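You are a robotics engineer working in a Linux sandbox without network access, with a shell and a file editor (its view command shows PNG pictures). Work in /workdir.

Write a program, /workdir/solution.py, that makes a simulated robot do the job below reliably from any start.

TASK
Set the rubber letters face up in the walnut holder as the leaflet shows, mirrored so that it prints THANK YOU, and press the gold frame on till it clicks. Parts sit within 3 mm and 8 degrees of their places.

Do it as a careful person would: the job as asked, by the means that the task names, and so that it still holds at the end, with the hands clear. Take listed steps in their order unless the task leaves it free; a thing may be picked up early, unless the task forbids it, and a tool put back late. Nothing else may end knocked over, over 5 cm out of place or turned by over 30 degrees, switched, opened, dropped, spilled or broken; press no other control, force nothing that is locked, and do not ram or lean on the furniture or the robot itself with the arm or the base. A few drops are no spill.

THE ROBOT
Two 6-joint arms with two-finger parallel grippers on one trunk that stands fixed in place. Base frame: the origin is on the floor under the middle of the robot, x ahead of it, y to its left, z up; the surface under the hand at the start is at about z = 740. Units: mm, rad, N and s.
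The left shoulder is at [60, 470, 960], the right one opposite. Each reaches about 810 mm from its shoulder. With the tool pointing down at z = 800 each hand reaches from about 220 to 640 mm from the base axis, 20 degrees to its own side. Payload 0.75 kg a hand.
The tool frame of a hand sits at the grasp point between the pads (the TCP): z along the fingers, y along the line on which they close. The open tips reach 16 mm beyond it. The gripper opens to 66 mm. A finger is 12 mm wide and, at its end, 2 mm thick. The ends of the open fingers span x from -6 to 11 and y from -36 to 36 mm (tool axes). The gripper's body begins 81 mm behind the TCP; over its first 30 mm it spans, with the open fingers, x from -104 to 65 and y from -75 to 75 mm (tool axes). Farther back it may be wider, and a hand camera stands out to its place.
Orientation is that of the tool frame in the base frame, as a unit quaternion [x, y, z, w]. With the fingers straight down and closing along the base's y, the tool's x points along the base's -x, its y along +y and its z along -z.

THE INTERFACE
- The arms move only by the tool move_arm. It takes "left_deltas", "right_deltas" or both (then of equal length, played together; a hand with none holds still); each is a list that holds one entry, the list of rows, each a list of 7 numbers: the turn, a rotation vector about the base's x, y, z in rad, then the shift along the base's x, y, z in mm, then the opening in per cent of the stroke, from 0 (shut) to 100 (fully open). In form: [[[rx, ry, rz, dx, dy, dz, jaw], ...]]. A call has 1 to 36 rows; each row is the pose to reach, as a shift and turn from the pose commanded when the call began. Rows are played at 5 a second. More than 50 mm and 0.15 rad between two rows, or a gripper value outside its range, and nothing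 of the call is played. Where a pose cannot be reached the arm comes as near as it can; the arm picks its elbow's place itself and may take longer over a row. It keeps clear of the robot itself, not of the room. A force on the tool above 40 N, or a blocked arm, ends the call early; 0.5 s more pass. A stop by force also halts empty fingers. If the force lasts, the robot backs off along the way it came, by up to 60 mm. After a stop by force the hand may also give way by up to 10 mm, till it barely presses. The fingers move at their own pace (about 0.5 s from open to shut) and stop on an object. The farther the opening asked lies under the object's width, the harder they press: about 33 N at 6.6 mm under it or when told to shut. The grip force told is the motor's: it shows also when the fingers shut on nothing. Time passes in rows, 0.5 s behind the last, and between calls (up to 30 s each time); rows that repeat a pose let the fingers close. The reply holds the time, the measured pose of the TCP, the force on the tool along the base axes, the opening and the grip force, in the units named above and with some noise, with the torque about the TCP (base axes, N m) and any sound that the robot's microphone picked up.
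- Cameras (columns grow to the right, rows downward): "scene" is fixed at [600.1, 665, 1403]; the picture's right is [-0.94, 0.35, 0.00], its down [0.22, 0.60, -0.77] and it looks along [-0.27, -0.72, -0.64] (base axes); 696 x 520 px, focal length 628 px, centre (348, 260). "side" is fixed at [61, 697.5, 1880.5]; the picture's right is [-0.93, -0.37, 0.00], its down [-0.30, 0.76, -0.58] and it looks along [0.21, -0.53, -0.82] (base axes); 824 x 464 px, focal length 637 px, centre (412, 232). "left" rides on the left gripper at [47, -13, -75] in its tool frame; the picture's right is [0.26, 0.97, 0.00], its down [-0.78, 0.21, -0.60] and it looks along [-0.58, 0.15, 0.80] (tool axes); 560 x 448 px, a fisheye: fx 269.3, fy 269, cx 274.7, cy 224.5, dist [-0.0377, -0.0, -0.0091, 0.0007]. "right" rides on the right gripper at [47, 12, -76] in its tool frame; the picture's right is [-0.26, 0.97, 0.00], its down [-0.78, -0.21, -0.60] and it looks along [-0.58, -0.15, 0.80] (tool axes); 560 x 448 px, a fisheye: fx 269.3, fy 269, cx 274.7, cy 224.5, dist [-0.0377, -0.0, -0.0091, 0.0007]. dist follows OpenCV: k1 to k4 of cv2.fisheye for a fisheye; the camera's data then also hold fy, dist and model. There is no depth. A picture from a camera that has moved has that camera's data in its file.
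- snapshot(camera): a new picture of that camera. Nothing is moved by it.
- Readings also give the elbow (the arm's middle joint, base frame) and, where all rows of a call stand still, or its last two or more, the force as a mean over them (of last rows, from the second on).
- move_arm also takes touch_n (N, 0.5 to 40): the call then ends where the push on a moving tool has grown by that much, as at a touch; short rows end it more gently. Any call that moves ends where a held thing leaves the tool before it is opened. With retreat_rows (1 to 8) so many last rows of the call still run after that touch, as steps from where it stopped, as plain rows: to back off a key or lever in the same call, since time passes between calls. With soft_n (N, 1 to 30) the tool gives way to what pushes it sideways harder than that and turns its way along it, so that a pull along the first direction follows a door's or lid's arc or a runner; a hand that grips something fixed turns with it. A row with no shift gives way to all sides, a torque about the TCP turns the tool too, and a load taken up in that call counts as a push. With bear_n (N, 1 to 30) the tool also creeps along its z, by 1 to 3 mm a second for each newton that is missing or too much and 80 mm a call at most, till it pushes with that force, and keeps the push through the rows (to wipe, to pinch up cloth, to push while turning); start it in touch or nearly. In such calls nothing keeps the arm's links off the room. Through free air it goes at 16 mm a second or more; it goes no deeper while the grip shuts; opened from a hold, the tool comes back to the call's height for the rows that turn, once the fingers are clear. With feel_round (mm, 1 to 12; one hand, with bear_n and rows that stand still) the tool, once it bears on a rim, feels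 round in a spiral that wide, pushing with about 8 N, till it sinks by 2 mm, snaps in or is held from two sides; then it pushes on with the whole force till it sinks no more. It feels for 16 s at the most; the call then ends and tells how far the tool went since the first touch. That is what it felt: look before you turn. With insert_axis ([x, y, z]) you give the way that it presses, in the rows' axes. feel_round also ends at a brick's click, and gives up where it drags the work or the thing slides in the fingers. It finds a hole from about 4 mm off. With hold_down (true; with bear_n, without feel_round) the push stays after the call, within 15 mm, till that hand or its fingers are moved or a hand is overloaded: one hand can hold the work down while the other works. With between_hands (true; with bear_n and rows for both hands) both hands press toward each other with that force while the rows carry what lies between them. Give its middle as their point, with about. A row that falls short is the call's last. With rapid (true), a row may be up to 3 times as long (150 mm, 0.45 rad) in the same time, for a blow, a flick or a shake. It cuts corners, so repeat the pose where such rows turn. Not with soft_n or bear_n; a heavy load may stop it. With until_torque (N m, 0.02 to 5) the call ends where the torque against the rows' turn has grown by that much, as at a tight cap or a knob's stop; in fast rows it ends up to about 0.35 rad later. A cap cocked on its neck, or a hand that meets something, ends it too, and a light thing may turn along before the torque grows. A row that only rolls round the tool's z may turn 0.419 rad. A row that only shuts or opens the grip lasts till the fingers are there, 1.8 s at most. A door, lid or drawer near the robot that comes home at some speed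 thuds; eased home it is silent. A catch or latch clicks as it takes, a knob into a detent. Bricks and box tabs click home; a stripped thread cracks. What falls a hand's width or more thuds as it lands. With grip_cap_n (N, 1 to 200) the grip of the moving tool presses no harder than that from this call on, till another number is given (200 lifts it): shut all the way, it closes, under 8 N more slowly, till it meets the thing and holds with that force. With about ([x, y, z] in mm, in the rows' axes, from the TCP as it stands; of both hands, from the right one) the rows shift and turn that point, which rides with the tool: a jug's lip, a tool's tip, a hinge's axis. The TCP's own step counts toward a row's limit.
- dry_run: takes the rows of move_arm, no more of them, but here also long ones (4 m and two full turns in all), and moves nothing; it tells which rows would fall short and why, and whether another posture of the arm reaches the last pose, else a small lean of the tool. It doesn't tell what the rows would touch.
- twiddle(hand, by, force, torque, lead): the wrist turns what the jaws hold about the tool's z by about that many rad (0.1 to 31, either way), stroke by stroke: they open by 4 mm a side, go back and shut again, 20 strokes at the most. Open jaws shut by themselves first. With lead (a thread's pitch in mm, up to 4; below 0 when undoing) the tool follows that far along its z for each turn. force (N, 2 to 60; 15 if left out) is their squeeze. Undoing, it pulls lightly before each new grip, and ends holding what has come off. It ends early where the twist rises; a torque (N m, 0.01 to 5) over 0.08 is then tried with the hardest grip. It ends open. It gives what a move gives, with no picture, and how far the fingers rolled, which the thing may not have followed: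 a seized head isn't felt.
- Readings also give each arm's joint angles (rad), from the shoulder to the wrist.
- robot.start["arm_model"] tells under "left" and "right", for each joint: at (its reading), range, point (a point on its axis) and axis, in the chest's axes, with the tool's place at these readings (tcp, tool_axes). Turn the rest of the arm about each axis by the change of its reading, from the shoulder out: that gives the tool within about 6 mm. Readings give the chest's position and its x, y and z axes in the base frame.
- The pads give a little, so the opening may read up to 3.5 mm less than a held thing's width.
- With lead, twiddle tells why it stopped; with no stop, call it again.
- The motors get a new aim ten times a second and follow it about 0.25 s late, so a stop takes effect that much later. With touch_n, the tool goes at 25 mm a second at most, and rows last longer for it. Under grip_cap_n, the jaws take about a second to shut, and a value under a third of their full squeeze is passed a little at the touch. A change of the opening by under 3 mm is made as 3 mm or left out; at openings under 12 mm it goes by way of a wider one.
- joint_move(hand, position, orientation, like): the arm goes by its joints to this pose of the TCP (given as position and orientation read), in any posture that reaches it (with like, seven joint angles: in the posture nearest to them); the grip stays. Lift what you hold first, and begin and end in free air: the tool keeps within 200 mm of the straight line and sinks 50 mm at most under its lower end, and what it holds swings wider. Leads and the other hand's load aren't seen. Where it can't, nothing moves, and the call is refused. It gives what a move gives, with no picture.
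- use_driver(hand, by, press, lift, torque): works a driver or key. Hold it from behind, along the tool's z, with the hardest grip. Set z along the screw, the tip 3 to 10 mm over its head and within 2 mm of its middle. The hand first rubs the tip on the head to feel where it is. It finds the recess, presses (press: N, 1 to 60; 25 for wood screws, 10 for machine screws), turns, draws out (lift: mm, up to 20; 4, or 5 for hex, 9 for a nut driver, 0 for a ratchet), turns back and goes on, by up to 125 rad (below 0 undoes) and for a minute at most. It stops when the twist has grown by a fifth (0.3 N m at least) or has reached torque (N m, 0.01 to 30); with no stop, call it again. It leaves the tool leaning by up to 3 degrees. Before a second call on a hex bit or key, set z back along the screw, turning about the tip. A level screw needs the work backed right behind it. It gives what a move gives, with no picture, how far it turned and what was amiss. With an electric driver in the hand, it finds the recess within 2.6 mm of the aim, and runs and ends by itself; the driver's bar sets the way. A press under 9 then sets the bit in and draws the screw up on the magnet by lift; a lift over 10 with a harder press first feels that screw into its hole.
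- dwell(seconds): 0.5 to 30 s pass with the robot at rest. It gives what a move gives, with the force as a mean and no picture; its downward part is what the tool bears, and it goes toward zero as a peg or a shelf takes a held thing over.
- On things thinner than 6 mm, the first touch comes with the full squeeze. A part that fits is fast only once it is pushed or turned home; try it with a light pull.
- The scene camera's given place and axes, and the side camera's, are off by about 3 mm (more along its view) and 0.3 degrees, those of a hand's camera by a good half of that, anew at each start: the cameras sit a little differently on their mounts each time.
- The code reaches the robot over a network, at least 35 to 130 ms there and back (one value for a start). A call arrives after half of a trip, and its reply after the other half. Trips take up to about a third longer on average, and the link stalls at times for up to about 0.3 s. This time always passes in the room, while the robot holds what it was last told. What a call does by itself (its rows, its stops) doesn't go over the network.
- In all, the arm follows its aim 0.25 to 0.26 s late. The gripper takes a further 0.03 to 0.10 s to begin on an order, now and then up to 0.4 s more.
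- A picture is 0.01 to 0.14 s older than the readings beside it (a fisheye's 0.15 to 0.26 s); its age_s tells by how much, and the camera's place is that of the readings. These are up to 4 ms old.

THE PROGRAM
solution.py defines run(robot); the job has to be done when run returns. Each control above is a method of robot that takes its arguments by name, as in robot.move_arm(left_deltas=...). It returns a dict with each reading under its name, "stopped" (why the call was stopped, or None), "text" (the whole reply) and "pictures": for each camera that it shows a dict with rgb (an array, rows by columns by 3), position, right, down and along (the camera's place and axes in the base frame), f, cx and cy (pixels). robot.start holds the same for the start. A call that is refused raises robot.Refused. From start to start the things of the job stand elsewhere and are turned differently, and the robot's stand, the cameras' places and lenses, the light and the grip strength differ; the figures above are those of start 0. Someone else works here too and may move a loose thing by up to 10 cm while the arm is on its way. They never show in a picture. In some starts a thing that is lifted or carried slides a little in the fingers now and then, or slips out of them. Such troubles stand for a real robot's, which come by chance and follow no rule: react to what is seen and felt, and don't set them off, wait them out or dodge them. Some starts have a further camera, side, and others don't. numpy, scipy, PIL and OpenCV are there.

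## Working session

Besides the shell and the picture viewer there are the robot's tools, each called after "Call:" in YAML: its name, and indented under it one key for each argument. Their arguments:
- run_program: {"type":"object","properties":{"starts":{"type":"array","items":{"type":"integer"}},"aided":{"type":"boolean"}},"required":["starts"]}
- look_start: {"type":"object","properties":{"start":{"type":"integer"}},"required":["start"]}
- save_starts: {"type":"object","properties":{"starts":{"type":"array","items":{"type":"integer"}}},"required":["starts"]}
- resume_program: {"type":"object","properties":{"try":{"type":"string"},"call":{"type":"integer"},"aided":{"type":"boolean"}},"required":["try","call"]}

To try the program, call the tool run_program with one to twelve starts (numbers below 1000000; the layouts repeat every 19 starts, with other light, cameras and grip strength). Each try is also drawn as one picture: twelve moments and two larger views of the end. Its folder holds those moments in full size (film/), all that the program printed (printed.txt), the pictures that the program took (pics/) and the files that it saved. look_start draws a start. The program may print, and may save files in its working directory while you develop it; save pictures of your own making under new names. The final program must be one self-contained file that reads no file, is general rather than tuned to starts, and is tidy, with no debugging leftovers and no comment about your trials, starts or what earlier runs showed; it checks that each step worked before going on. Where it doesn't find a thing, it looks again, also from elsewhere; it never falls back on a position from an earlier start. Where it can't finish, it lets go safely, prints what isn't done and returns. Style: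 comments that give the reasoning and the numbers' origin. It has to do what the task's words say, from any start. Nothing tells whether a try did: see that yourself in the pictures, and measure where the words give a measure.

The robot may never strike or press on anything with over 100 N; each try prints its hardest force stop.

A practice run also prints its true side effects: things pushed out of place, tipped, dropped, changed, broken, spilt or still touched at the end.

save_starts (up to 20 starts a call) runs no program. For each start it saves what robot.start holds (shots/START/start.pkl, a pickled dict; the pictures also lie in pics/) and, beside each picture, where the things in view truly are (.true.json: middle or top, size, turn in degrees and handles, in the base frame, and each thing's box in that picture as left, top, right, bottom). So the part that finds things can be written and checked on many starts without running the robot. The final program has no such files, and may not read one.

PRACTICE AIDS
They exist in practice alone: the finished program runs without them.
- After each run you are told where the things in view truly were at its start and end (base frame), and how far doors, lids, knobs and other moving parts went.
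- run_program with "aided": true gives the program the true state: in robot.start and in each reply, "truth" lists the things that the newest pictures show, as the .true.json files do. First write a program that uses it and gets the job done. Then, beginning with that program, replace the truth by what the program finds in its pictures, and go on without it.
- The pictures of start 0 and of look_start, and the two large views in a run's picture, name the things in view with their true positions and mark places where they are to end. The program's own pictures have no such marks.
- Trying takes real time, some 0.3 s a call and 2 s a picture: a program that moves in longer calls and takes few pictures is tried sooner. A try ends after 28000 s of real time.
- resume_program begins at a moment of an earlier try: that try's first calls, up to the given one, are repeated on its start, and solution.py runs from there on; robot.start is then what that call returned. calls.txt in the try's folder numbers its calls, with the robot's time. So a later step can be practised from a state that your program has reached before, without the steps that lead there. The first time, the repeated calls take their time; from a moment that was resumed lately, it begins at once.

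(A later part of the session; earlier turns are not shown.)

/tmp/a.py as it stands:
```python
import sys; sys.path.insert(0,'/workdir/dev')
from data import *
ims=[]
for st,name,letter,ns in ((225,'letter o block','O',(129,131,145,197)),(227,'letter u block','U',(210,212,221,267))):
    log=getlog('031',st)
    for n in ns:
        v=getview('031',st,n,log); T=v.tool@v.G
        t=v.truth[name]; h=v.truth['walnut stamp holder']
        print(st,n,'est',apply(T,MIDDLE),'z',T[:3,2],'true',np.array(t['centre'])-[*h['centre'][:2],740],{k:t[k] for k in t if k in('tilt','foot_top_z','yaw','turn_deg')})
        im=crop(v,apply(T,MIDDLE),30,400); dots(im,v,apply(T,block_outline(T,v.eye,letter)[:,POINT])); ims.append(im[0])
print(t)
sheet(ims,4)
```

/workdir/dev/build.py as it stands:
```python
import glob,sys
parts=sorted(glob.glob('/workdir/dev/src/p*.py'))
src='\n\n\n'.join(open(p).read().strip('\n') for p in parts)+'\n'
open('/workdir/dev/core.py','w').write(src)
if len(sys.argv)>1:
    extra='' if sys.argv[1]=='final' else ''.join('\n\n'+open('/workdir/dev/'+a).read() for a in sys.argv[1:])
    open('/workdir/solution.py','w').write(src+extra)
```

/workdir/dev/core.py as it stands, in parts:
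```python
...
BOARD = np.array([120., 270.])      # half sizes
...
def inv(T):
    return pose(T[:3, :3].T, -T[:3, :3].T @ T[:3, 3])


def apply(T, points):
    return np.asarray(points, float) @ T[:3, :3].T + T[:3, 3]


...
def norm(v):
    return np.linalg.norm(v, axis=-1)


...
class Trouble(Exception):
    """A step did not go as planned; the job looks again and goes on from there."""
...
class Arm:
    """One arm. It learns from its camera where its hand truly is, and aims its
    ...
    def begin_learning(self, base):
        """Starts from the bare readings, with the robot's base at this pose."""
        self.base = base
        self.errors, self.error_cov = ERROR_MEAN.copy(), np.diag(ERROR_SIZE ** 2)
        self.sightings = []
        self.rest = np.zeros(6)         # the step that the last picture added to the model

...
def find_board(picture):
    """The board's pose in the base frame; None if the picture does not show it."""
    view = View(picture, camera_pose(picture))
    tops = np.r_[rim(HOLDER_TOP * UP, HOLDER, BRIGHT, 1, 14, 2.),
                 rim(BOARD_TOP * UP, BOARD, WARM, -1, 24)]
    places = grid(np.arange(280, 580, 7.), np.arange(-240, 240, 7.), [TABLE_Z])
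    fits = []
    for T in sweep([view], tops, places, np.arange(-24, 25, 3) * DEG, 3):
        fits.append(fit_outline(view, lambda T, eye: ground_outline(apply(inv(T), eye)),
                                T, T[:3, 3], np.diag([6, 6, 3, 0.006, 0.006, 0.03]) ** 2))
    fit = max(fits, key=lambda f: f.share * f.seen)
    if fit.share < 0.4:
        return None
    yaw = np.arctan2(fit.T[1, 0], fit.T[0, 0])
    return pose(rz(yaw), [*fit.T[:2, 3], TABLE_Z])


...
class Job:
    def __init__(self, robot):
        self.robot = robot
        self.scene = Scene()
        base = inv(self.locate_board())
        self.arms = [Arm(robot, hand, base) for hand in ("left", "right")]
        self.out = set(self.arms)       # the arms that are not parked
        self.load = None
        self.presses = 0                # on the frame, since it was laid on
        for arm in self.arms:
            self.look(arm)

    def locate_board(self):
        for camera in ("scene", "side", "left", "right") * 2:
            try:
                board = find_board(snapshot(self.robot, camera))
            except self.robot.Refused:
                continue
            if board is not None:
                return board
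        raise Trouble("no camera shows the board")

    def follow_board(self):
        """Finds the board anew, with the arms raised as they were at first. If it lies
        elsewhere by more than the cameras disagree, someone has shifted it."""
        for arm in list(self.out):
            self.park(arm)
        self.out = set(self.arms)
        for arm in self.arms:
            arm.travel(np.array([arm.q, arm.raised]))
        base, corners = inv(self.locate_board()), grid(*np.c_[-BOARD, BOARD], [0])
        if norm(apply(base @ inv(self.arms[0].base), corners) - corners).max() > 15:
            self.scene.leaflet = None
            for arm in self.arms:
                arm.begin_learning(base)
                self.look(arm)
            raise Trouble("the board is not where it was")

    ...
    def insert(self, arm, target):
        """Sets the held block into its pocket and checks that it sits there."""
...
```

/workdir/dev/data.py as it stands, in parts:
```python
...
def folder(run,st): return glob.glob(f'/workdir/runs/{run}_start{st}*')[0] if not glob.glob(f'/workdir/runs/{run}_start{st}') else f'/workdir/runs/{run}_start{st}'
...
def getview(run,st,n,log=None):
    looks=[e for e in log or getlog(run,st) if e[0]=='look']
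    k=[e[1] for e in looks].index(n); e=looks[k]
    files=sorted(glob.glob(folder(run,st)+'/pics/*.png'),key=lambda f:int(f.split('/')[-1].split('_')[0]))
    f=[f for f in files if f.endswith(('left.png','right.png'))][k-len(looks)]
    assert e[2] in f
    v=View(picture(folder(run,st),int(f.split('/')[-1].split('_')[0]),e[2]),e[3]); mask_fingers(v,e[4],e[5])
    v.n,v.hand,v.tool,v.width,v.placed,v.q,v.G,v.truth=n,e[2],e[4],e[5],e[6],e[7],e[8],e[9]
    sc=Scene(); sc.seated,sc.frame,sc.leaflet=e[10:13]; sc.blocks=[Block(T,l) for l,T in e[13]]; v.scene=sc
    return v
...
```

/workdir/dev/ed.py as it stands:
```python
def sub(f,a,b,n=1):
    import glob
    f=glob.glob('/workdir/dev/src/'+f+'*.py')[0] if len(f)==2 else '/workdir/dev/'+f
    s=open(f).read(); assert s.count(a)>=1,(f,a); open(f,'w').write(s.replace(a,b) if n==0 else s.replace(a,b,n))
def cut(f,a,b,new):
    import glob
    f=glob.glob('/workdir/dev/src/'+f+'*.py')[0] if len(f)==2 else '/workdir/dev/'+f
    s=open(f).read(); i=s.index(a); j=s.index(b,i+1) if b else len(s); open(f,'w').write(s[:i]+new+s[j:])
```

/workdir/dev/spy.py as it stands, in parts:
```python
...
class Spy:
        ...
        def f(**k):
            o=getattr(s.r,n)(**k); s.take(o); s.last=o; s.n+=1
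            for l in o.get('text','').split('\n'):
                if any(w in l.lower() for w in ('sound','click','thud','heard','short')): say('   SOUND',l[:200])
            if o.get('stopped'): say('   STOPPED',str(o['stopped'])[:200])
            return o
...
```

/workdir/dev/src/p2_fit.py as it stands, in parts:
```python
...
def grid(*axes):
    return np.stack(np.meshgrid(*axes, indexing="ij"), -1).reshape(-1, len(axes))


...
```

View /tmp/t.png

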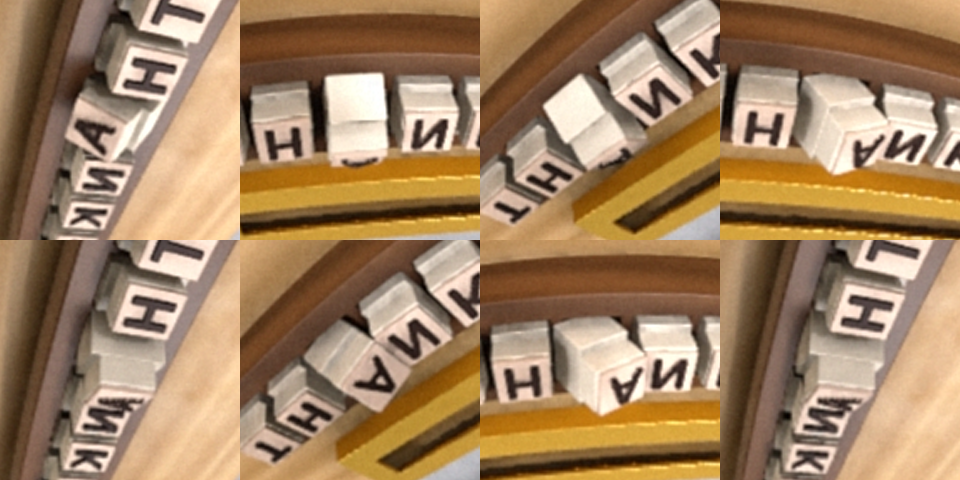

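```bash
cd /workdir/dev && cat > /tmp/e.py <<'EOF'
import sys; sys.path.insert(0,'/workdir/dev')
from ed import *
sub('data.py','''    f=[f for f in files if f.endswith(('left.png','right.png'))][k-len(looks)]
''','''    f=[f for f in files if f.endswith(('left.png','right.png'))][k-len(looks)]
    snaps=[int(l.split()[0]) for l in open(folder(run,st)+'/calls.txt') if l.split()[-1]=='snapshot']
    later=[f for f in files if not f.split('/')[-1].startswith('000_')]
    if len(snaps)==len(later) and n in snaps and e[2] in later[snaps.index(n)]: f=later[snaps.index(n)]
''')
sub('pa','''        base, corners = inv(self.locate_board()), grid(*np.c_[-BOARD, BOARD], [0])
        if norm(apply(base @ inv(self.arms[0].base), corners) - corners).max() > 15:
            self.scene.leaflet = None
            for arm in self.arms:
                arm.begin_learning(base)
''','''        board, corners = self.locate_board(), grid(*np.c_[-BOARD, BOARD], [0])
        if board is None:               # a frame that has dropped onto the holder can hide it
            return
        if norm(apply(self.arms[0].base @ board, corners) - corners).max() > 15:
            self.scene.leaflet = None
            for arm in self.arms:
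                arm.begin_learning(inv(board))
''')
sub('pa','''        raise Trouble("no camera shows the board")

    def follow_board''','''        return None

    def follow_board''')
sub('pa','''        base = inv(self.locate_board())
        self.arms = [Arm(robot, hand, base) for hand in ("left", "right")]
''','''        board = self.locate_board()
        if board is None:
            raise Trouble("no camera shows the board")
        self.arms = [Arm(robot, hand, inv(board)) for hand in ("left", "right")]
''')
EOF
python3 /tmp/e.py; python3 build.py spy.py; python3 /tmp/a.py | tail -3
```

```text
227 221 est [ 2.62 92.52 64.27] z [-0.  0.  1.] true [ 3. 90. 67.] {'yaw': -91.0, 'tilt': 11, 'foot_top_z': [791.0, 823.0]}
227 267 est [-0.72 92.4  60.77] z [ 0. -0.  1.] true [ 1. 89. 66.] {'yaw': -90.0, 'tilt': 18, 'foot_top_z': [790.0, 822.0]}
{'name': 'letter u block', 'centre': [471.0, -27.0, 806.0], 'size': [18.0, 24.0, 28.0], 'yaw': -90.0, 'tilt': 18, 'foot_top_z': [790.0, 822.0]}
```

View /tmp/t.png

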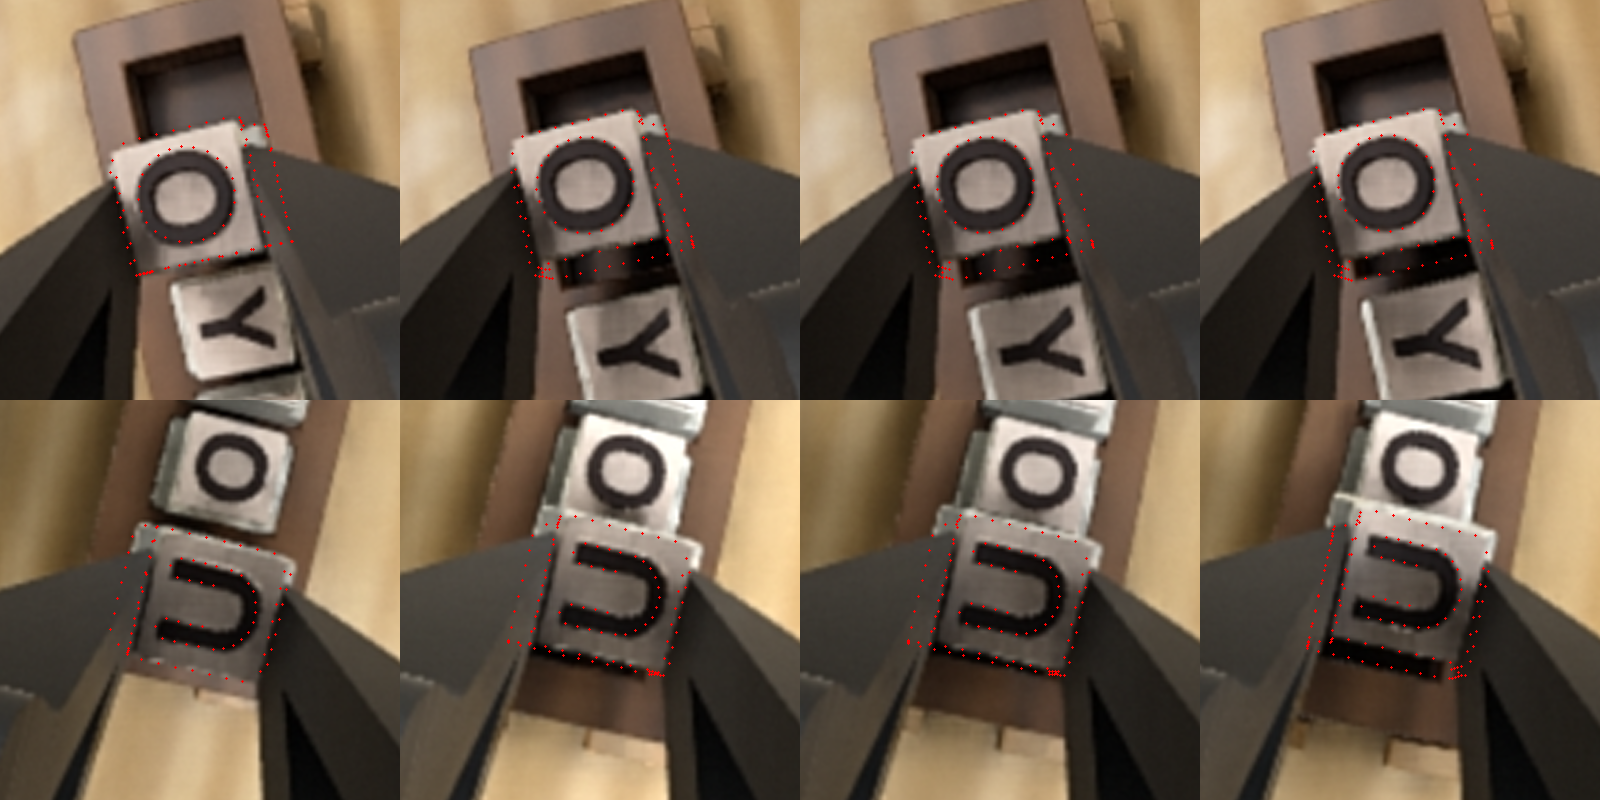

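```bash
cd /workdir/dev && wc -l src/*.py && cat src/pa_job.py
```

```text
   131 src/p1_geometry.py
   363 src/p2_fit.py
   136 src/p3_hand.py
   245 src/p4_arm.py
   164 src/p5_ground.py
   121 src/p6_blocks.py
   222 src/p7_find.py
   178 src/p8_scene.py
   193 src/p9_plan.py
   561 src/pa_job.py
  2314 total
# ---------------------------------------------------------------- the job

class Load:
    """A block in a hand or about to be: the grip, and its pose G in the tool frame."""

    # Its play in the fingers (across them, along them, upward), and a likely turn.
    PLAY, TURN = spread([0.7, 1.5, 1.5], [3, 1.5, 1.5]), 9 * DEG

    def __init__(self, grip, letter=None):
        self.grip, self.letter, self.G = grip, letter, inv(grip.tool)

    def balls(self):
        return np.r_[apply(self.G, MIDDLE), 26][None]

    def boxes(self, T):
        return block_boxes(T, 1.5)

    def places(self, scene, arm):
        """Poses just above the board at which it could be let go, each with a cost."""
        T = arm.tool @ self.G
        return [(cost, pose(R, set_down(R, spot[None], [BOARD_BOX])[0] + 2 * UP))
                for cost, spot in Planner(scene, [arm], Block(T, None)).free_spots()
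                for R in (rz(yaw * DEG) @ T[:3, :3] for yaw in range(0, 360, 30))]

    def outline(self, T, eye, blockers=()):
        return block_outline(T, eye, self.letter, blockers)

    def find(self, view, T, blockers):
        """Its pose in a view from right above; it has to be near T."""
        fit = fit_outline(view, lambda T, eye: self.outline(T, eye, blockers), T,
                          apply(T, MIDDLE), spread([2.5, 2.5, 1], [2, 2, 4]), (5, 3, 2), 150)
        inside = sample(view.pale, view.project(apply(fit.T, 0.6 * (CORNERS - MIDDLE) + MIDDLE)))
        if fit.share < 0.42 or inside.mean() < 0.3:
            raise Trouble("a block is not where it was")
        return fit.T


class FrameLoad(Load):
    """The same for the frame, which the pads hold upright by its flat sides."""

    PLAY, TURN = spread([0.7, 1.5, 1.5], [2, 0.3, 1]), 3 * DEG

    def balls(self):
        middles = apply(self.G, grid([-17, 17], np.linspace(-107, 107, 12), [7]))
        return np.c_[middles, np.full(len(middles), 13)]

    def boxes(self, T):
        return frame_boxes(T, 1.)

    def places(self, scene, arm):
        return [(abs(x) / 100, pose(R, [x, 0, BOARD_TOP + 1]))
                for x in (-85, -70, 70, 85) for R in (rz(0), rz(np.pi))
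                if R[:, 0] @ (arm.tool @ self.G)[:3, 0] > 0]

    def outline(self, T, eye, blockers=()):
        """Once it is down, the letters stand in its window and hide much of the rim."""
        return frame_outline(T, eye, [*blockers, *seated_boxes(range(9), 1.)])

    def find(self, view, T, blockers):
        fit = fit_outline(view, lambda T, eye: self.outline(T, eye, blockers), T,
                          T[:3, 3], spread([2, 2, 1], 0.7), (5, 3, 2), 150)
        if fit.share < 0.5:
            raise Trouble("the frame is not where it was")
        return fit.T


class Job:
    def __init__(self, robot):
        self.robot = robot
        self.scene = Scene()
        board = self.locate_board()
        if board is None:
            raise Trouble("no camera shows the board")
        self.arms = [Arm(robot, hand, inv(board)) for hand in ("left", "right")]
        self.out = set(self.arms)       # the arms that are not parked
        self.load = None
        self.presses = 0                # on the frame, since it was laid on
        for arm in self.arms:
            self.look(arm)

    def locate_board(self):
        for camera in ("scene", "side", "left", "right") * 2:
            try:
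                board = find_board(snapshot(self.robot, camera))
            except self.robot.Refused:
                continue
            if board is not None:
                return board
        return None

    def follow_board(self):
        """Finds the board anew, with the arms raised as they were at first. If it lies
        elsewhere by more than the cameras disagree, someone has shifted it."""
        for arm in list(self.out):
            self.park(arm)
        self.out = set(self.arms)
        for arm in self.arms:
            arm.travel(np.array([arm.q, arm.raised]))
        board, corners = self.locate_board(), grid(*np.c_[-BOARD, BOARD], [0])
        if board is None:               # a frame that has dropped onto the holder can hide it
            return
        if norm(apply(self.arms[0].base @ board, corners) - corners).max() > 15:
            self.scene.leaflet = None
            for arm in self.arms:
                arm.begin_learning(inv(board))
                self.look(arm)
            raise Trouble("the board is not where it was")

    # ------------------------------------------------------------ moving and looking

    def go(self, arm, tool):
        """Takes the hand up, over and down to a pose, with the other arm out of the way."""
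        for other in self.out - {arm}:
            self.park(other)
        self.out.add(arm)
        self.transit(arm, tool)

    def park(self, arm):
        side = 1 if arm.hand == "left" else -1
        self.transit(arm, arm.base @ pose(rz(-side * 0.5) @ DOWN, [290, 380 * side, 1000]))
        self.out.discard(arm)

    def transit(self, arm, tool):
        """Of ever higher ways, and then of ways nearer the robot, takes the first that is clear."""
        start, solids = arm.tool, self.scene.solids()
        load = self.load.balls() if self.load else np.zeros((0, 4))
        ways = []
        for back, height in ((0, 60), (0, 90), (0, 130), (60, 130), (120, 170), (180, 220)):
            ends = [shifted(T, UP * max(height - T[2, 3], 0)) for T in (start, tool)]
            middle = [shifted(T, [-back, 0, 0]) for T in ends] if back else []
            corners = np.array([np.clip(arm.joints(T), LOWEST - 0.2, HIGHEST + 0.1)
                                for T in (ends[0], *middle, ends[1], tool)])
            steps = np.concatenate([np.linspace(a, b, 14)[1:] for a, b in
                                    zip(corners[:-2], corners[1:-1])])[:-1]
            gap = min(clearance(arm.model(q)[0], max(arm.jaw, arm.width), solids, load)
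                      - 100 * (gap_to_bar(arm.hand, q) < 0) for q in steps)
            ways.append((gap, corners))
            if gap > 6:
                break
        corners = max(ways, key=lambda way: way[0])[1]
        arm.travel(np.r_[[arm.q], corners])
        if norm(arm.tool[:3, 3] - tool[:3, 3]) > 12:
            arm.aim = None
            raise Trouble(f"the {arm.hand} arm did not get where it was sent")

    def look(self, arm):
        view = arm.view()
        held = self.load.boxes(arm.tool @ self.load.G) if self.load else []
        view.placed = place_view(arm, view, self.scene.seated, self.scene.things(grow=1.5) + held)
        return view

    def look_from(self, arm, tool):
        arm.jaw = STROKE
        self.go(arm, tool)
        return self.look(arm)

    def look_down(self, arm, point, distance):
        """A view of a point from as near above as the arm gets."""
        options = viewpoints(arm, point, distance, self.scene.solids())
        if not options:
            return self.look(arm)
        return self.look_from(arm, min(options, key=lambda o: o[1][2] + 0.05 * RNG.random())[0])

    def look_at_holder(self, arm):
        return self.look_down(arm, np.array([0, 50 if arm.hand == "left" else -50, 50]), 170)

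    def survey(self, jitter=0.):
        """Finds all things anew, from five viewpoints of each hand: its half of the holder,
        the board in front of that, the near and the far corner, and the board's end."""
        views = []
        for arm in sorted(self.arms, key=lambda arm: arm not in self.out):
            side = np.array([1, 1 if arm.hand == "left" else -1, 1])
            views.append(self.look_at_holder(arm))
            if not views[-1].placed:
                self.follow_board()
            for point, way in (([-80, 60, 10], [1, -1, -3]), ([-100, 235, 10], [1, -1, -4]),
                               ([70, 215, 10], [0, -1, -2]), ([10, 170, 10], [0.5, 1, -3])):
                point = side * point + jitter * RNG.normal(size=3) * [30, 30, 0]
                way = unit(side * way + jitter * RNG.normal(size=3))
                options = viewpoints(arm, point, 210, self.scene.solids())
                if options:
                    views.append(self.look_from(arm, max(options, key=lambda o: o[1] @ way)[0]))
        self.scene.rebuild([view for view in views if view.placed] or views)

    def look_round(self, arm, point):
        """Three views of a point, from ways as far apart as can be."""
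        options = viewpoints(arm, point, 150, self.scene.solids())
        views, ways = [], [-UP]
        for _ in range(3 if options else 0):
            tool, way = max(options, key=lambda o: min(angle(o[1], w) for w in ways)
                            + 0.1 * RNG.random())
            ways.append(way)
            views.append(self.look_from(arm, tool))
        return views

    def inspect(self, point, block=None):
        """Looks closely at a place and enters what lies there, instead of this block.
        Which way up an H stands shows only from above."""
        arm = min(self.arms, key=lambda arm: norm(apply(arm.base, SHOULDER[arm.hand]) - point))
        if block and block.letter == "H" and block.upright:
            views = [self.look_down(arm, point, 140)]
        else:
            views = self.look_round(arm, point)
        self.scene.blocks = [other for other in self.scene.blocks if other is not block]
        block = self.scene.examine(views, point, [block.T] if block else [])
        if block:
            block.inspected = len(views) == 1 or not (block.letter == "H" and block.upright)
        return block

    # ------------------------------------------------------------ picking and placing

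    def pick(self, arm, load, T, blockers, widths):
        """Takes the thing with pose T, after a look from right above it. If the arm lands
        off its mark or the fingers close on the wrong width, it aims off and tries again."""
        grip, offset = load.grip, np.zeros(3)
        tool = T @ grip.tool
        arm.jaw = grip.opening
        self.go(arm, shifted(tool, back_way(tool) * HOVER))
        for _ in range(4):
            T = load.find(self.look(arm), T, blockers)
            tool = T @ grip.tool
            arm.line(shifted(tool, offset), pace=8)
            if norm(apply(tool, PAD) - apply(arm.tool, PAD)) < 3.5:
                arm.set_jaw(0)
                if min(abs(arm.width + 1 - w) for w in widths) < 2.5:   # the pads give 1 mm
                    break
                arm.set_jaw(grip.opening)
            offset = np.clip(offset + 0.6 * (apply(tool, PAD) - apply(arm.tool, PAD)), -2.5, 2.5)
            arm.line(shifted(tool, back_way(tool) * HOVER))
        else:
            raise Trouble("the fingers do not get hold of a part")
        # The fingers have centred it and squared it up.
        in_hand, across = inv(arm.tool) @ T, grip.tool[:3, 1]
        R = rot(np.cross(in_hand[:3, :3] @ across, [0, 1, 0])) @ in_hand[:3, :3]
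        pad = apply(inv(in_hand), PAD)
        load.G = pose(R, PAD - R @ (pad - across * (across @ pad)))
        self.load = load

    def look_at_load(self, arm):
        """Looks where the hand is, and how its load sits in it. It can slide and turn
        between the pads, but hardly across them, and a slide down is the likeliest."""
        load, view = self.load, self.look(arm)
        tool = arm.tool
        start, pivot, across, up = tool @ load.G, apply(tool, PAD), tool[:3, 1], back_way(tool)
        axes = np.kron(np.eye(2), np.c_[across, np.cross(up, across), up])
        slides = grid([0], [-3, 0, 3], [-9, -6, -3, 0, 3], [-load.TURN, 0, load.TURN], [0], [0])
        fits = [refine([view], load.outline, T, T, pivot, axes @ load.PLAY @ axes.T)
                for T in (moved(start, axes @ slide, pivot) for slide in slides)]

        def merit(fit):
            _, along, rise, turn = (step_between(start, fit.T, pivot) @ axes)[:4]
            return fit.share - 0.01 * (2 * abs(along) + max(-rise, 3 * rise) + abs(turn) / DEG)

        fit = max(fits, key=merit)
        if fit.share < 0.45 or arm.width < load.grip.width - 4:
            raise Trouble("what was held does not show in the hand")
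        load.G = inv(tool) @ fit.T
        return view

    def release(self, arm):
        """Opens the fingers and lifts them off; gives the pose at which the load was let go."""
        T = arm.tool @ self.load.G
        arm.set_jaw(self.load.grip.opening)
        self.load = None
        arm.line(shifted(arm.tool, back_way(arm.tool) * HOVER))
        return T

    def stage(self, arm, target):
        """Sets the held block down on the board, and sees how it has come to rest."""
        load = self.load
        self.go(arm, shifted(target, HOVER * UP) @ inv(load.G))
        self.look_at_load(arm)
        # If it has turned in the fingers, the hand keeps its pose and the block its lean.
        R = arm.tool[:3, :3] @ load.G[:3, :3]
        middle = apply(target, MIDDLE)
        T = pose(R, set_down(R, middle[None], self.scene.grounds())[0])
        arm.line(T @ inv(load.G), pace=6)
        middle = apply(self.release(arm), MIDDLE)
        view = self.look(arm)
        block = self.scene.examine([view], middle) if target[2, 2] > 0.5 else None
        if block is None or block.letter is None:
            block = self.inspect(middle, block)
        if block is None:
            raise Trouble("a block that was set down does not show")

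    def feed(self, arm, target, feigned):
        """Feeds the held block into its pocket; tells how deep it got. On the rim, the
        arm's give can feign a depth of 4 mm, so only the full depth proves that it is
        in. What a go that failed has shown to be feigned does not count in the next."""
        def depth():
            return HOLDER_TOP - feigned - apply(arm.tool, foot)[2]

        foot = self.load.G[:3, 3]
        above = shifted(target, (POCKET_DEPTH + 4) * UP) @ inv(self.load.G)
        arm.line(above, pace=4)
        arm.trim(foot, above)
        tool = shifted(arm.tool, (depth() - 5.5) * UP)
        arm.line(tool, pace=2)
        # On the rim, it is rubbed round in a spiral with the arm's spring on it, a few
        # rows at a time: once it has dropped in, it would drag the board along.
        miss = (target[:3, 3] - apply(arm.tool, foot))[:2]
        turns = np.linspace(0, 6 * np.pi, 24)
        spiral = (0.6 + turns / 11)[:, None] * np.c_[np.cos(turns), np.sin(turns)]
        q = np.r_[arm.joints(tool)[:3], arm.q[3:]]
        goals = np.array([q + arm.wrist_turn(foot, miss + step) for step in spiral])
        for few in np.split(goals, 6):
            if depth() < 2.5:
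                arm.play(few, hold=0)
        if depth() > 2.5:
            arm.line(shifted(arm.tool, (depth() - POCKET_DEPTH) * UP), pace=4)
        return depth()

    def insert(self, arm, target):
        """Sets the held block into its pocket and checks that it sits there."""
        load, slot = self.load, LETTERS.index(self.load.letter)
        self.go(arm, shifted(target, (POCKET_DEPTH + 22) * UP) @ inv(load.G))
        self.look_at_load(arm)
        feigned = 0.
        for _ in range(6):
            tool = target @ inv(load.G)
            if not arm.reaches(tool) or clearance(tool, load.grip.width, self.scene.solids()) < -4:
                raise Trouble(f"{load.letter} has turned too far in the fingers")
            arm.line(shifted(tool, (POCKET_DEPTH + 9) * UP), pace=6)
            self.look_at_load(arm)
            depth = self.feed(arm, target, feigned)
            if depth > POCKET_DEPTH - 5:
                break
            feigned = np.clip(feigned + depth - 2, 0, 3)
            arm.line(shifted(arm.tool, 16 * UP))
        else:
            raise Trouble(f"{load.letter} does not go into its pocket")
        self.release(arm)
        self.scene.seated.add(slot)
        if not self.scene.is_seated([self.look(arm)], slot):
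            raise Trouble(f"{load.letter} does not seem to sit right")

    def hook(self, arm, target, end):
        """Lowers one end of the held frame first, 2 mm too far out, draws its skirt against
        the holder's end, and tips the other end down. So the holder sets its place
        lengthwise, and the rails close over the letters one after the other."""
        corner, outward = FRAME_SEAT[:3, 3] + [0, end * FRAME[1], 0], np.array([0, end, 0])
        pitch = np.array([-end * 3 * DEG, 0, 0])        # keeps the other end 12 mm higher
        point = apply(self.load.G @ inv(target), corner)
        above = moved(target, np.r_[2 * outward + 13 * UP, pitch], corner) @ inv(self.load.G)
        arm.line(above, pace=4)
        arm.trim(point, above, 2 * FRAME[1])
        arm.line(shifted(arm.tool, (corner[2] + 4 - apply(arm.tool, point)[2]) * UP), pace=2)
        arm.trim(point, shifted(above, -3.5 * outward), 2 * FRAME[1])
        # The wrist tips sooner than the arm follows, which would swing the frame out again.
        step = np.r_[-3 * UP - 2.5 * outward, -pitch]
        arm.line(moved(arm.tool, step, apply(arm.tool, point)), pace=2)

    def recover(self):
        """Frees the hands: a load is set down on the board, empty fingers rise."""
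        for arm in self.out:
            if self.load and arm.width > 8:
                arm.line(shifted(arm.tool, 30 * UP))
                self.put_away(arm)
            else:
                self.load = None
                arm.set_jaw(min(max(arm.width + 8, arm.jaw), STROKE))
                arm.line(shifted(arm.tool, max(80 - arm.tool[2, 3], 0) * UP))

    def put_away(self, arm):
        """Lets the load go just above a free place, however it is turned."""
        load, solids = self.load, self.scene.solids()
        cost, tool = min(((cost + effort(arm, T @ inv(load.G), load.grip.opening, solids, 3),
                           T @ inv(load.G)) for cost, T in load.places(self.scene, arm)),
                         key=lambda option: option[0])
        if cost < np.inf:
            self.go(arm, shifted(tool, HOVER * UP))
            arm.line(tool, pace=6)
        self.release(arm)

    # ------------------------------------------------------------ the steps

    def advance(self):
        """Makes one hop toward getting a block into its pocket. Tight grips are for when
        no block has an easy one, and at last the fingers may nudge a neighbour aside."""
        scene = self.scene
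        if scene.doubtful and len(scene.waiting()) < len(self.missing()):
            self.inspect(scene.doubtful.pop(0))
            return
        for grips, squeeze in ((BLOCK_GRIPS, 0), (TIGHT_GRIPS, 0), (TIGHT_GRIPS, 2.5)):
            for block in scene.waiting():
                if not block.inspected and (block.letter in ("H", None) or not block.upright):
                    self.inspect(block.middle, block)
                    return
                more = TIGHT_GRIPS if scene.misses(block) > 1 and grips is BLOCK_GRIPS else []
                hop = Planner(scene, self.arms, block, grips + more, squeeze).next_hop()
                if hop:
                    return self.make_hop(block, hop)
        raise Trouble("no grip fits a block" if scene.waiting() else "a block does not show")

    def make_hop(self, block, hop):
        scene = self.scene
        # Just to move it, it does no harm if the fingers catch the foot instead of the head.
        widths = [hop.grip.width] + ([] if hop.final else [2 * FOOT[1, 1]])
        scene.missed.append(block.middle)           # struck out once it is in the hand
        self.pick(hop.arm, Load(hop.grip, block.letter), block.T, scene.blockers(block), widths)
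        scene.missed.pop()
        scene.blocks.remove(block)
        if block.middle[2] > HOLDER_TOP:            # out of a pocket, it must not be jerked
            hop.arm.line(shifted(hop.arm.tool, 16 * UP), pace=3)
        (self.insert if hop.final else self.stage)(hop.arm, hop.target)

    def frame_hop(self, grips, target, squeeze=0.):
        """The best way to take the frame there, near its middle; None if there is none."""
        T = self.scene.frame
        solids = self.scene.solids(without=T)
        target = target if T[0, 0] > 0 else target @ HALF_TURN
        return cheapest(
            Hop(sum(effort(arm, P @ grip.tool, grip.opening, solids, squeeze) for P in (T, target))
                + (apply(grip.tool, PAD)[1] / 45) ** 2 + 0.2 * RNG.random(),
                arm, grip, target, True)
            for arm in self.arms for grip in grips)

    def drag_frame(self):
        """Drags the frame over the board to lie alongside the holder, a finger's way off."""
        scene, T = self.scene, self.scene.frame
        alongside = pose(p=[np.copysign(80, T[0, 3]), T[1, 3], BOARD_TOP])
        hop = self.frame_hop(DRAG_GRIPS, alongside, squeeze=1.5)
        if hop is None:
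            raise Trouble("no grip fits the frame")
        arm, grip = hop.arm, hop.grip
        view = self.look_from(arm, shifted(T @ grip.tool, HOVER * UP))
        T = FrameLoad(grip).find(view, T, scene.blockers(without=T))
        arm.line(T @ grip.tool, pace=5)
        arm.line(hop.target @ grip.tool, pace=5)
        arm.line(shifted(arm.tool, 3 * HOVER * UP))
        scene.frame = hop.target
        self.check_holder()

    def lay_frame(self):
        """Lays the frame over the letters and lets it down onto their shoulders."""
        scene, T = self.scene, self.scene.frame
        hop = self.frame_hop(FRAME_GRIPS, FRAME_SEAT)
        if hop is None:
            return self.drag_frame()
        arm, load, target = hop.arm, FrameLoad(hop.grip), hop.target
        for each in self.arms:
            each.clicks = 0
        self.pick(arm, load, T, scene.blockers(without=T), [hop.grip.width])
        scene.frame = None
        # From beside the holder, one picture shows the frame and all that it will hide.
        self.go(arm, shifted(target, [np.copysign(45, T[0, 3]), 0, 32]) @ inv(load.G))
        self.look_at_load(arm)
        for end in (1, -1) * 3:
            arm.line(shifted(target, 22 * UP) @ inv(load.G), pace=8)
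            self.look_at_frame(arm)
            self.hook(arm, target, end)
            if self.look_at_frame(arm) < 4.5:   # at 7 mm its skirt would stand on the holder
                break
            arm.line(shifted(arm.tool, 18 * UP))
        else:
            raise Trouble("the frame does not go over the letters")
        scene.frame, self.presses = self.release(arm), 0

    def look_at_frame(self, arm):
        """Tells how high the held frame is above its seat."""
        view = self.look_at_load(arm)
        place_by_letters(arm, view, self.load.boxes(arm.tool @ self.load.G))
        return frame_height(arm.tool @ self.load.G)

    def press_frame(self):
        """Presses on the middle of the frame's rails, harder each time, until it clicks."""
        solids = self.scene.solids(without=self.scene.frame)
        cost, arm, tool = min(((effort(arm, tool, PRESS_OPENING, solids) + 0.2 * RNG.random(),
                                arm, tool) for arm in self.arms for tool in PRESS_POSES),
                              key=lambda option: option[0])
        if cost == np.inf:
            raise Trouble("no hand gets onto the frame")
        self.presses += 1
        arm.jaw = PRESS_OPENING
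        self.go(arm, shifted(tool, HOVER * UP))
        self.look(arm)
        arm.line(shifted(tool, 6 * UP), pace=8)
        arm.trim(PAD, tool)
        arm.line(shifted(arm.tool, (tool[2, 3] - 1 - arm.tool[2, 3]) * UP), pace=2)
        for newtons in (18, 25, 32):    # push fits take up to 30 N; the arm stops at 40
            if not self.clicked():
                arm.push(PAD, newtons)
        arm.line(shifted(tool, HOVER * UP))
        if not self.clicked():
            raise Trouble("the frame does not click")

    def clicked(self):
        return any(arm.clicks for arm in self.arms)

    def check_holder(self):
        """Looks at letters and frame with both hands."""
        arms = sorted(self.arms, key=lambda arm: arm not in self.out)
        views = [self.look_at_holder(arm) for arm in arms]
        self.scene.frame = self.scene.locate_frame(views)
        self.scene.check_seats([view for view in views if view.placed])

    def missing(self):
        return [slot for slot in range(9) if slot not in self.scene.seated]

    def step(self):
        """Does the next thing that is to be done."""
        scene = self.scene
        if self.missing():
            self.advance()
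            if not self.missing():
                self.check_holder()
        elif scene.frame is None:
            raise Trouble("the frame is nowhere to be seen")
        elif frame_height(scene.frame) < 6 and self.presses < 3:
            self.press_frame()
        else:
            self.lay_frame()

    def work(self):
        """Goes step by step until the frame has clicked. After any trouble it frees the
        hands and looks at everything anew, from other viewpoints."""
        troubles, lost = 0, True
        for _ in range(90):
            try:
                if lost:
                    if troubles:
                        self.recover()
                    self.survey(jitter=0.5 * bool(troubles))
                    lost = False
                if self.clicked() and not self.missing():
                    self.check_holder()
                    return
                self.step()
            except (Trouble, self.robot.Refused) as trouble:
                print(f"Looking again: {trouble}.")
                troubles, lost = troubles + 1, True
                if troubles > 12:
                    return

    def finish(self):
        """Lets go of whatever is held and takes both arms away."""
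        for step in [self.recover] + [functools.partial(self.park, arm) for arm in self.out]:
            try:
                step()
            except (Trouble, self.robot.Refused) as trouble:
                print(f"While clearing away: {trouble}.")

    def undone(self):
        """What is left to do. The click vouches for a frame that the last look missed."""
        frame = self.scene.frame
        on = self.clicked() if frame is None else frame_height(frame) < 6
        return ([f"set the {LETTERS[slot]}" for slot in self.missing()]
                + ([] if on else ["put the frame on"])
                + ([] if self.clicked() else ["press the frame till it clicks"]))


def run(robot):
    try:
        job = Job(robot)
    except Trouble as trouble:
        print(f"Nothing is done: {trouble}.")
        return
    job.work()
    job.finish()
    undone = job.undone()
    print("Not done: " + "; ".join(undone) + "." if undone else "The stamp is set and closed.")
```

```bash
cd /workdir/dev && cat held.py && cat data.py
```

```text
"""Share of the held frame's outline, with and without the letters as blockers."""
import sys,os; os.environ['OMP_NUM_THREADS']=os.environ['OPENBLAS_NUM_THREADS']='1'
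from data import *
cv2.setNumThreads(1)
def one(d):
    run,st=d.split('/')[-2].split('_start'); out=[]
    try: log=getlog(run,st)
    except Exception: return out
    for e in log:
        if e[0]=='look' and len(e)>13 and e[8] is not None and e[5]>40:
            try: v=getview(run,st,e[1],log)
            except Exception as x: continue
            T=v.tool@v.G; pivot=apply(v.tool,PAD); across,up=v.tool[:3,1],back_way(v.tool)
            axes=np.kron(np.eye(2),np.c_[across,np.cross(up,across),up]); cov=axes@FrameLoad.PLAY@axes.T
            r=[]
            for grow in (None,0.5,1.):
                B=[] if grow is None else [b for s in v.scene.seated for b in block_boxes(seat(s),grow)]
                f=max((refine([v],lambda T,eye:frame_outline(T,eye,B),S,S,pivot,cov) for S in (moved(T,axes@s,pivot) for s in grid([0],[0],[-3,0,3],[-3*DEG,0,3*DEG],[0],[0]))),key=lambda f:f.share)
                r+=[f.share,f.seen]
            out.append((run,st,e[1],T[2,3]-33,*r,np.arccos(-v.tool[2,2])/DEG))
    return out
if __name__=='__main__':
    D=[d for d in sorted(glob.glob('/workdir/runs/*/log.pkl')) if int(d.split('/')[-2][:3])>=17]
    with multiprocessing.Pool(2) as p: R=[x for r in p.map(one,D,1) for x in r]
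    pickle.dump(R,open('/tmp/held.pkl','wb'))
    A=np.array([r[3:] for r in R]); print(len(A))
    for name,m in (('low',A[:,0]<9),('high',A[:,0]>=9)):
        print(name,m.sum())
        for k in (1,3,5): print(np.sort(A[m,k])[:10],np.median(A[m,k]).round(2))
    for r in sorted(R,key=lambda r:r[6])[:10]: print(r[:3],np.array(r[3:]))
from core import *
import pickle,glob,json
np.set_printoptions(precision=2, suppress=True, linewidth=170)
def picture(d,n,cam):
    f=f'{d}/pics/{n:03d}_{cam}'; p=json.load(open(f+'.json')); p['rgb']=cv2.imread(f+'.png')[:,:,::-1]; return p
def folder(run,st): return glob.glob(f'/workdir/runs/{run}_start{st}*')[0] if not glob.glob(f'/workdir/runs/{run}_start{st}') else f'/workdir/runs/{run}_start{st}'
def getlog(run,st): return pickle.load(open(folder(run,st)+'/log.pkl','rb'))
def getview(run,st,n,log=None):
    looks=[e for e in log or getlog(run,st) if e[0]=='look']
    k=[e[1] for e in looks].index(n); e=looks[k]
    files=sorted(glob.glob(folder(run,st)+'/pics/*.png'),key=lambda f:int(f.split('/')[-1].split('_')[0]))
    f=[f for f in files if f.endswith(('left.png','right.png'))][k-len(looks)]
    snaps=[int(l.split()[0]) for l in open(folder(run,st)+'/calls.txt') if l.split()[-1]=='snapshot']
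    later=[f for f in files if not f.split('/')[-1].startswith('000_')]
    if len(snaps)==len(later) and n in snaps and e[2] in later[snaps.index(n)]: f=later[snaps.index(n)]
    assert e[2] in f
    v=View(picture(folder(run,st),int(f.split('/')[-1].split('_')[0]),e[2]),e[3]); mask_fingers(v,e[4],e[5])
    v.n,v.hand,v.tool,v.width,v.placed,v.q,v.G,v.truth=n,e[2],e[4],e[5],e[6],e[7],e[8],e[9]
    sc=Scene(); sc.seated,sc.frame,sc.leaflet=e[10:13]; sc.blocks=[Block(T,l) for l,T in e[13]]; v.scene=sc
    return v
def load(run,st):
    log=pickle.load(open(f'/workdir/runs/{run}_start{st}/log.pkl','rb'))
    base=log[0][2]; L=[]
    for e in log:
        if e[0]=='look':
            v=View(e[3],e[4]); mask_fingers(v,e[5],e[6]); v.hand=e[1]; v.tag=e[2]; v.tool=e[5]; v.share=e[7]; v.truth=e[8]; v.st=st; v.base=base; L.append(v)
    return log,L
def crop(v,c,mm=26,size=200):
    u=v.project(np.array([c],float))[0]; k=size/2/(mm*v.lens.f[0]/norm(c-v.eye))
    M=np.array([[k,0,size/2-k*u[0]],[0,k,size/2-k*u[1]]])
    return cv2.warpAffine(v.rgb[:,:,::-1].astype(np.uint8),M,(size,size),flags=cv2.INTER_CUBIC),M
def full(v): return v.rgb[:,:,::-1].astype(np.uint8).copy(),np.eye(2,3)
def dots(imM,v,P,col=(0,0,255)):
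    im,M=imM
    for u in v.project(P): cv2.circle(im,tuple(np.int32(M@[*u,1])),1,col,-1)
    return imM
def sheet(ims,n,name='/tmp/t.png'):
    ims=list(ims)+[ims[0]*0]*(-len(ims)%n)
    cv2.imwrite(name,np.vstack([np.hstack(ims[k:k+n]) for k in range(0,len(ims),n)]))

def looks(run,st,a,b,log=None):
    log=log or getlog(run,st)
    return [getview(run,st,e[1],log) for e in log if e[0]=='look' and a<=e[1]<=b]
```

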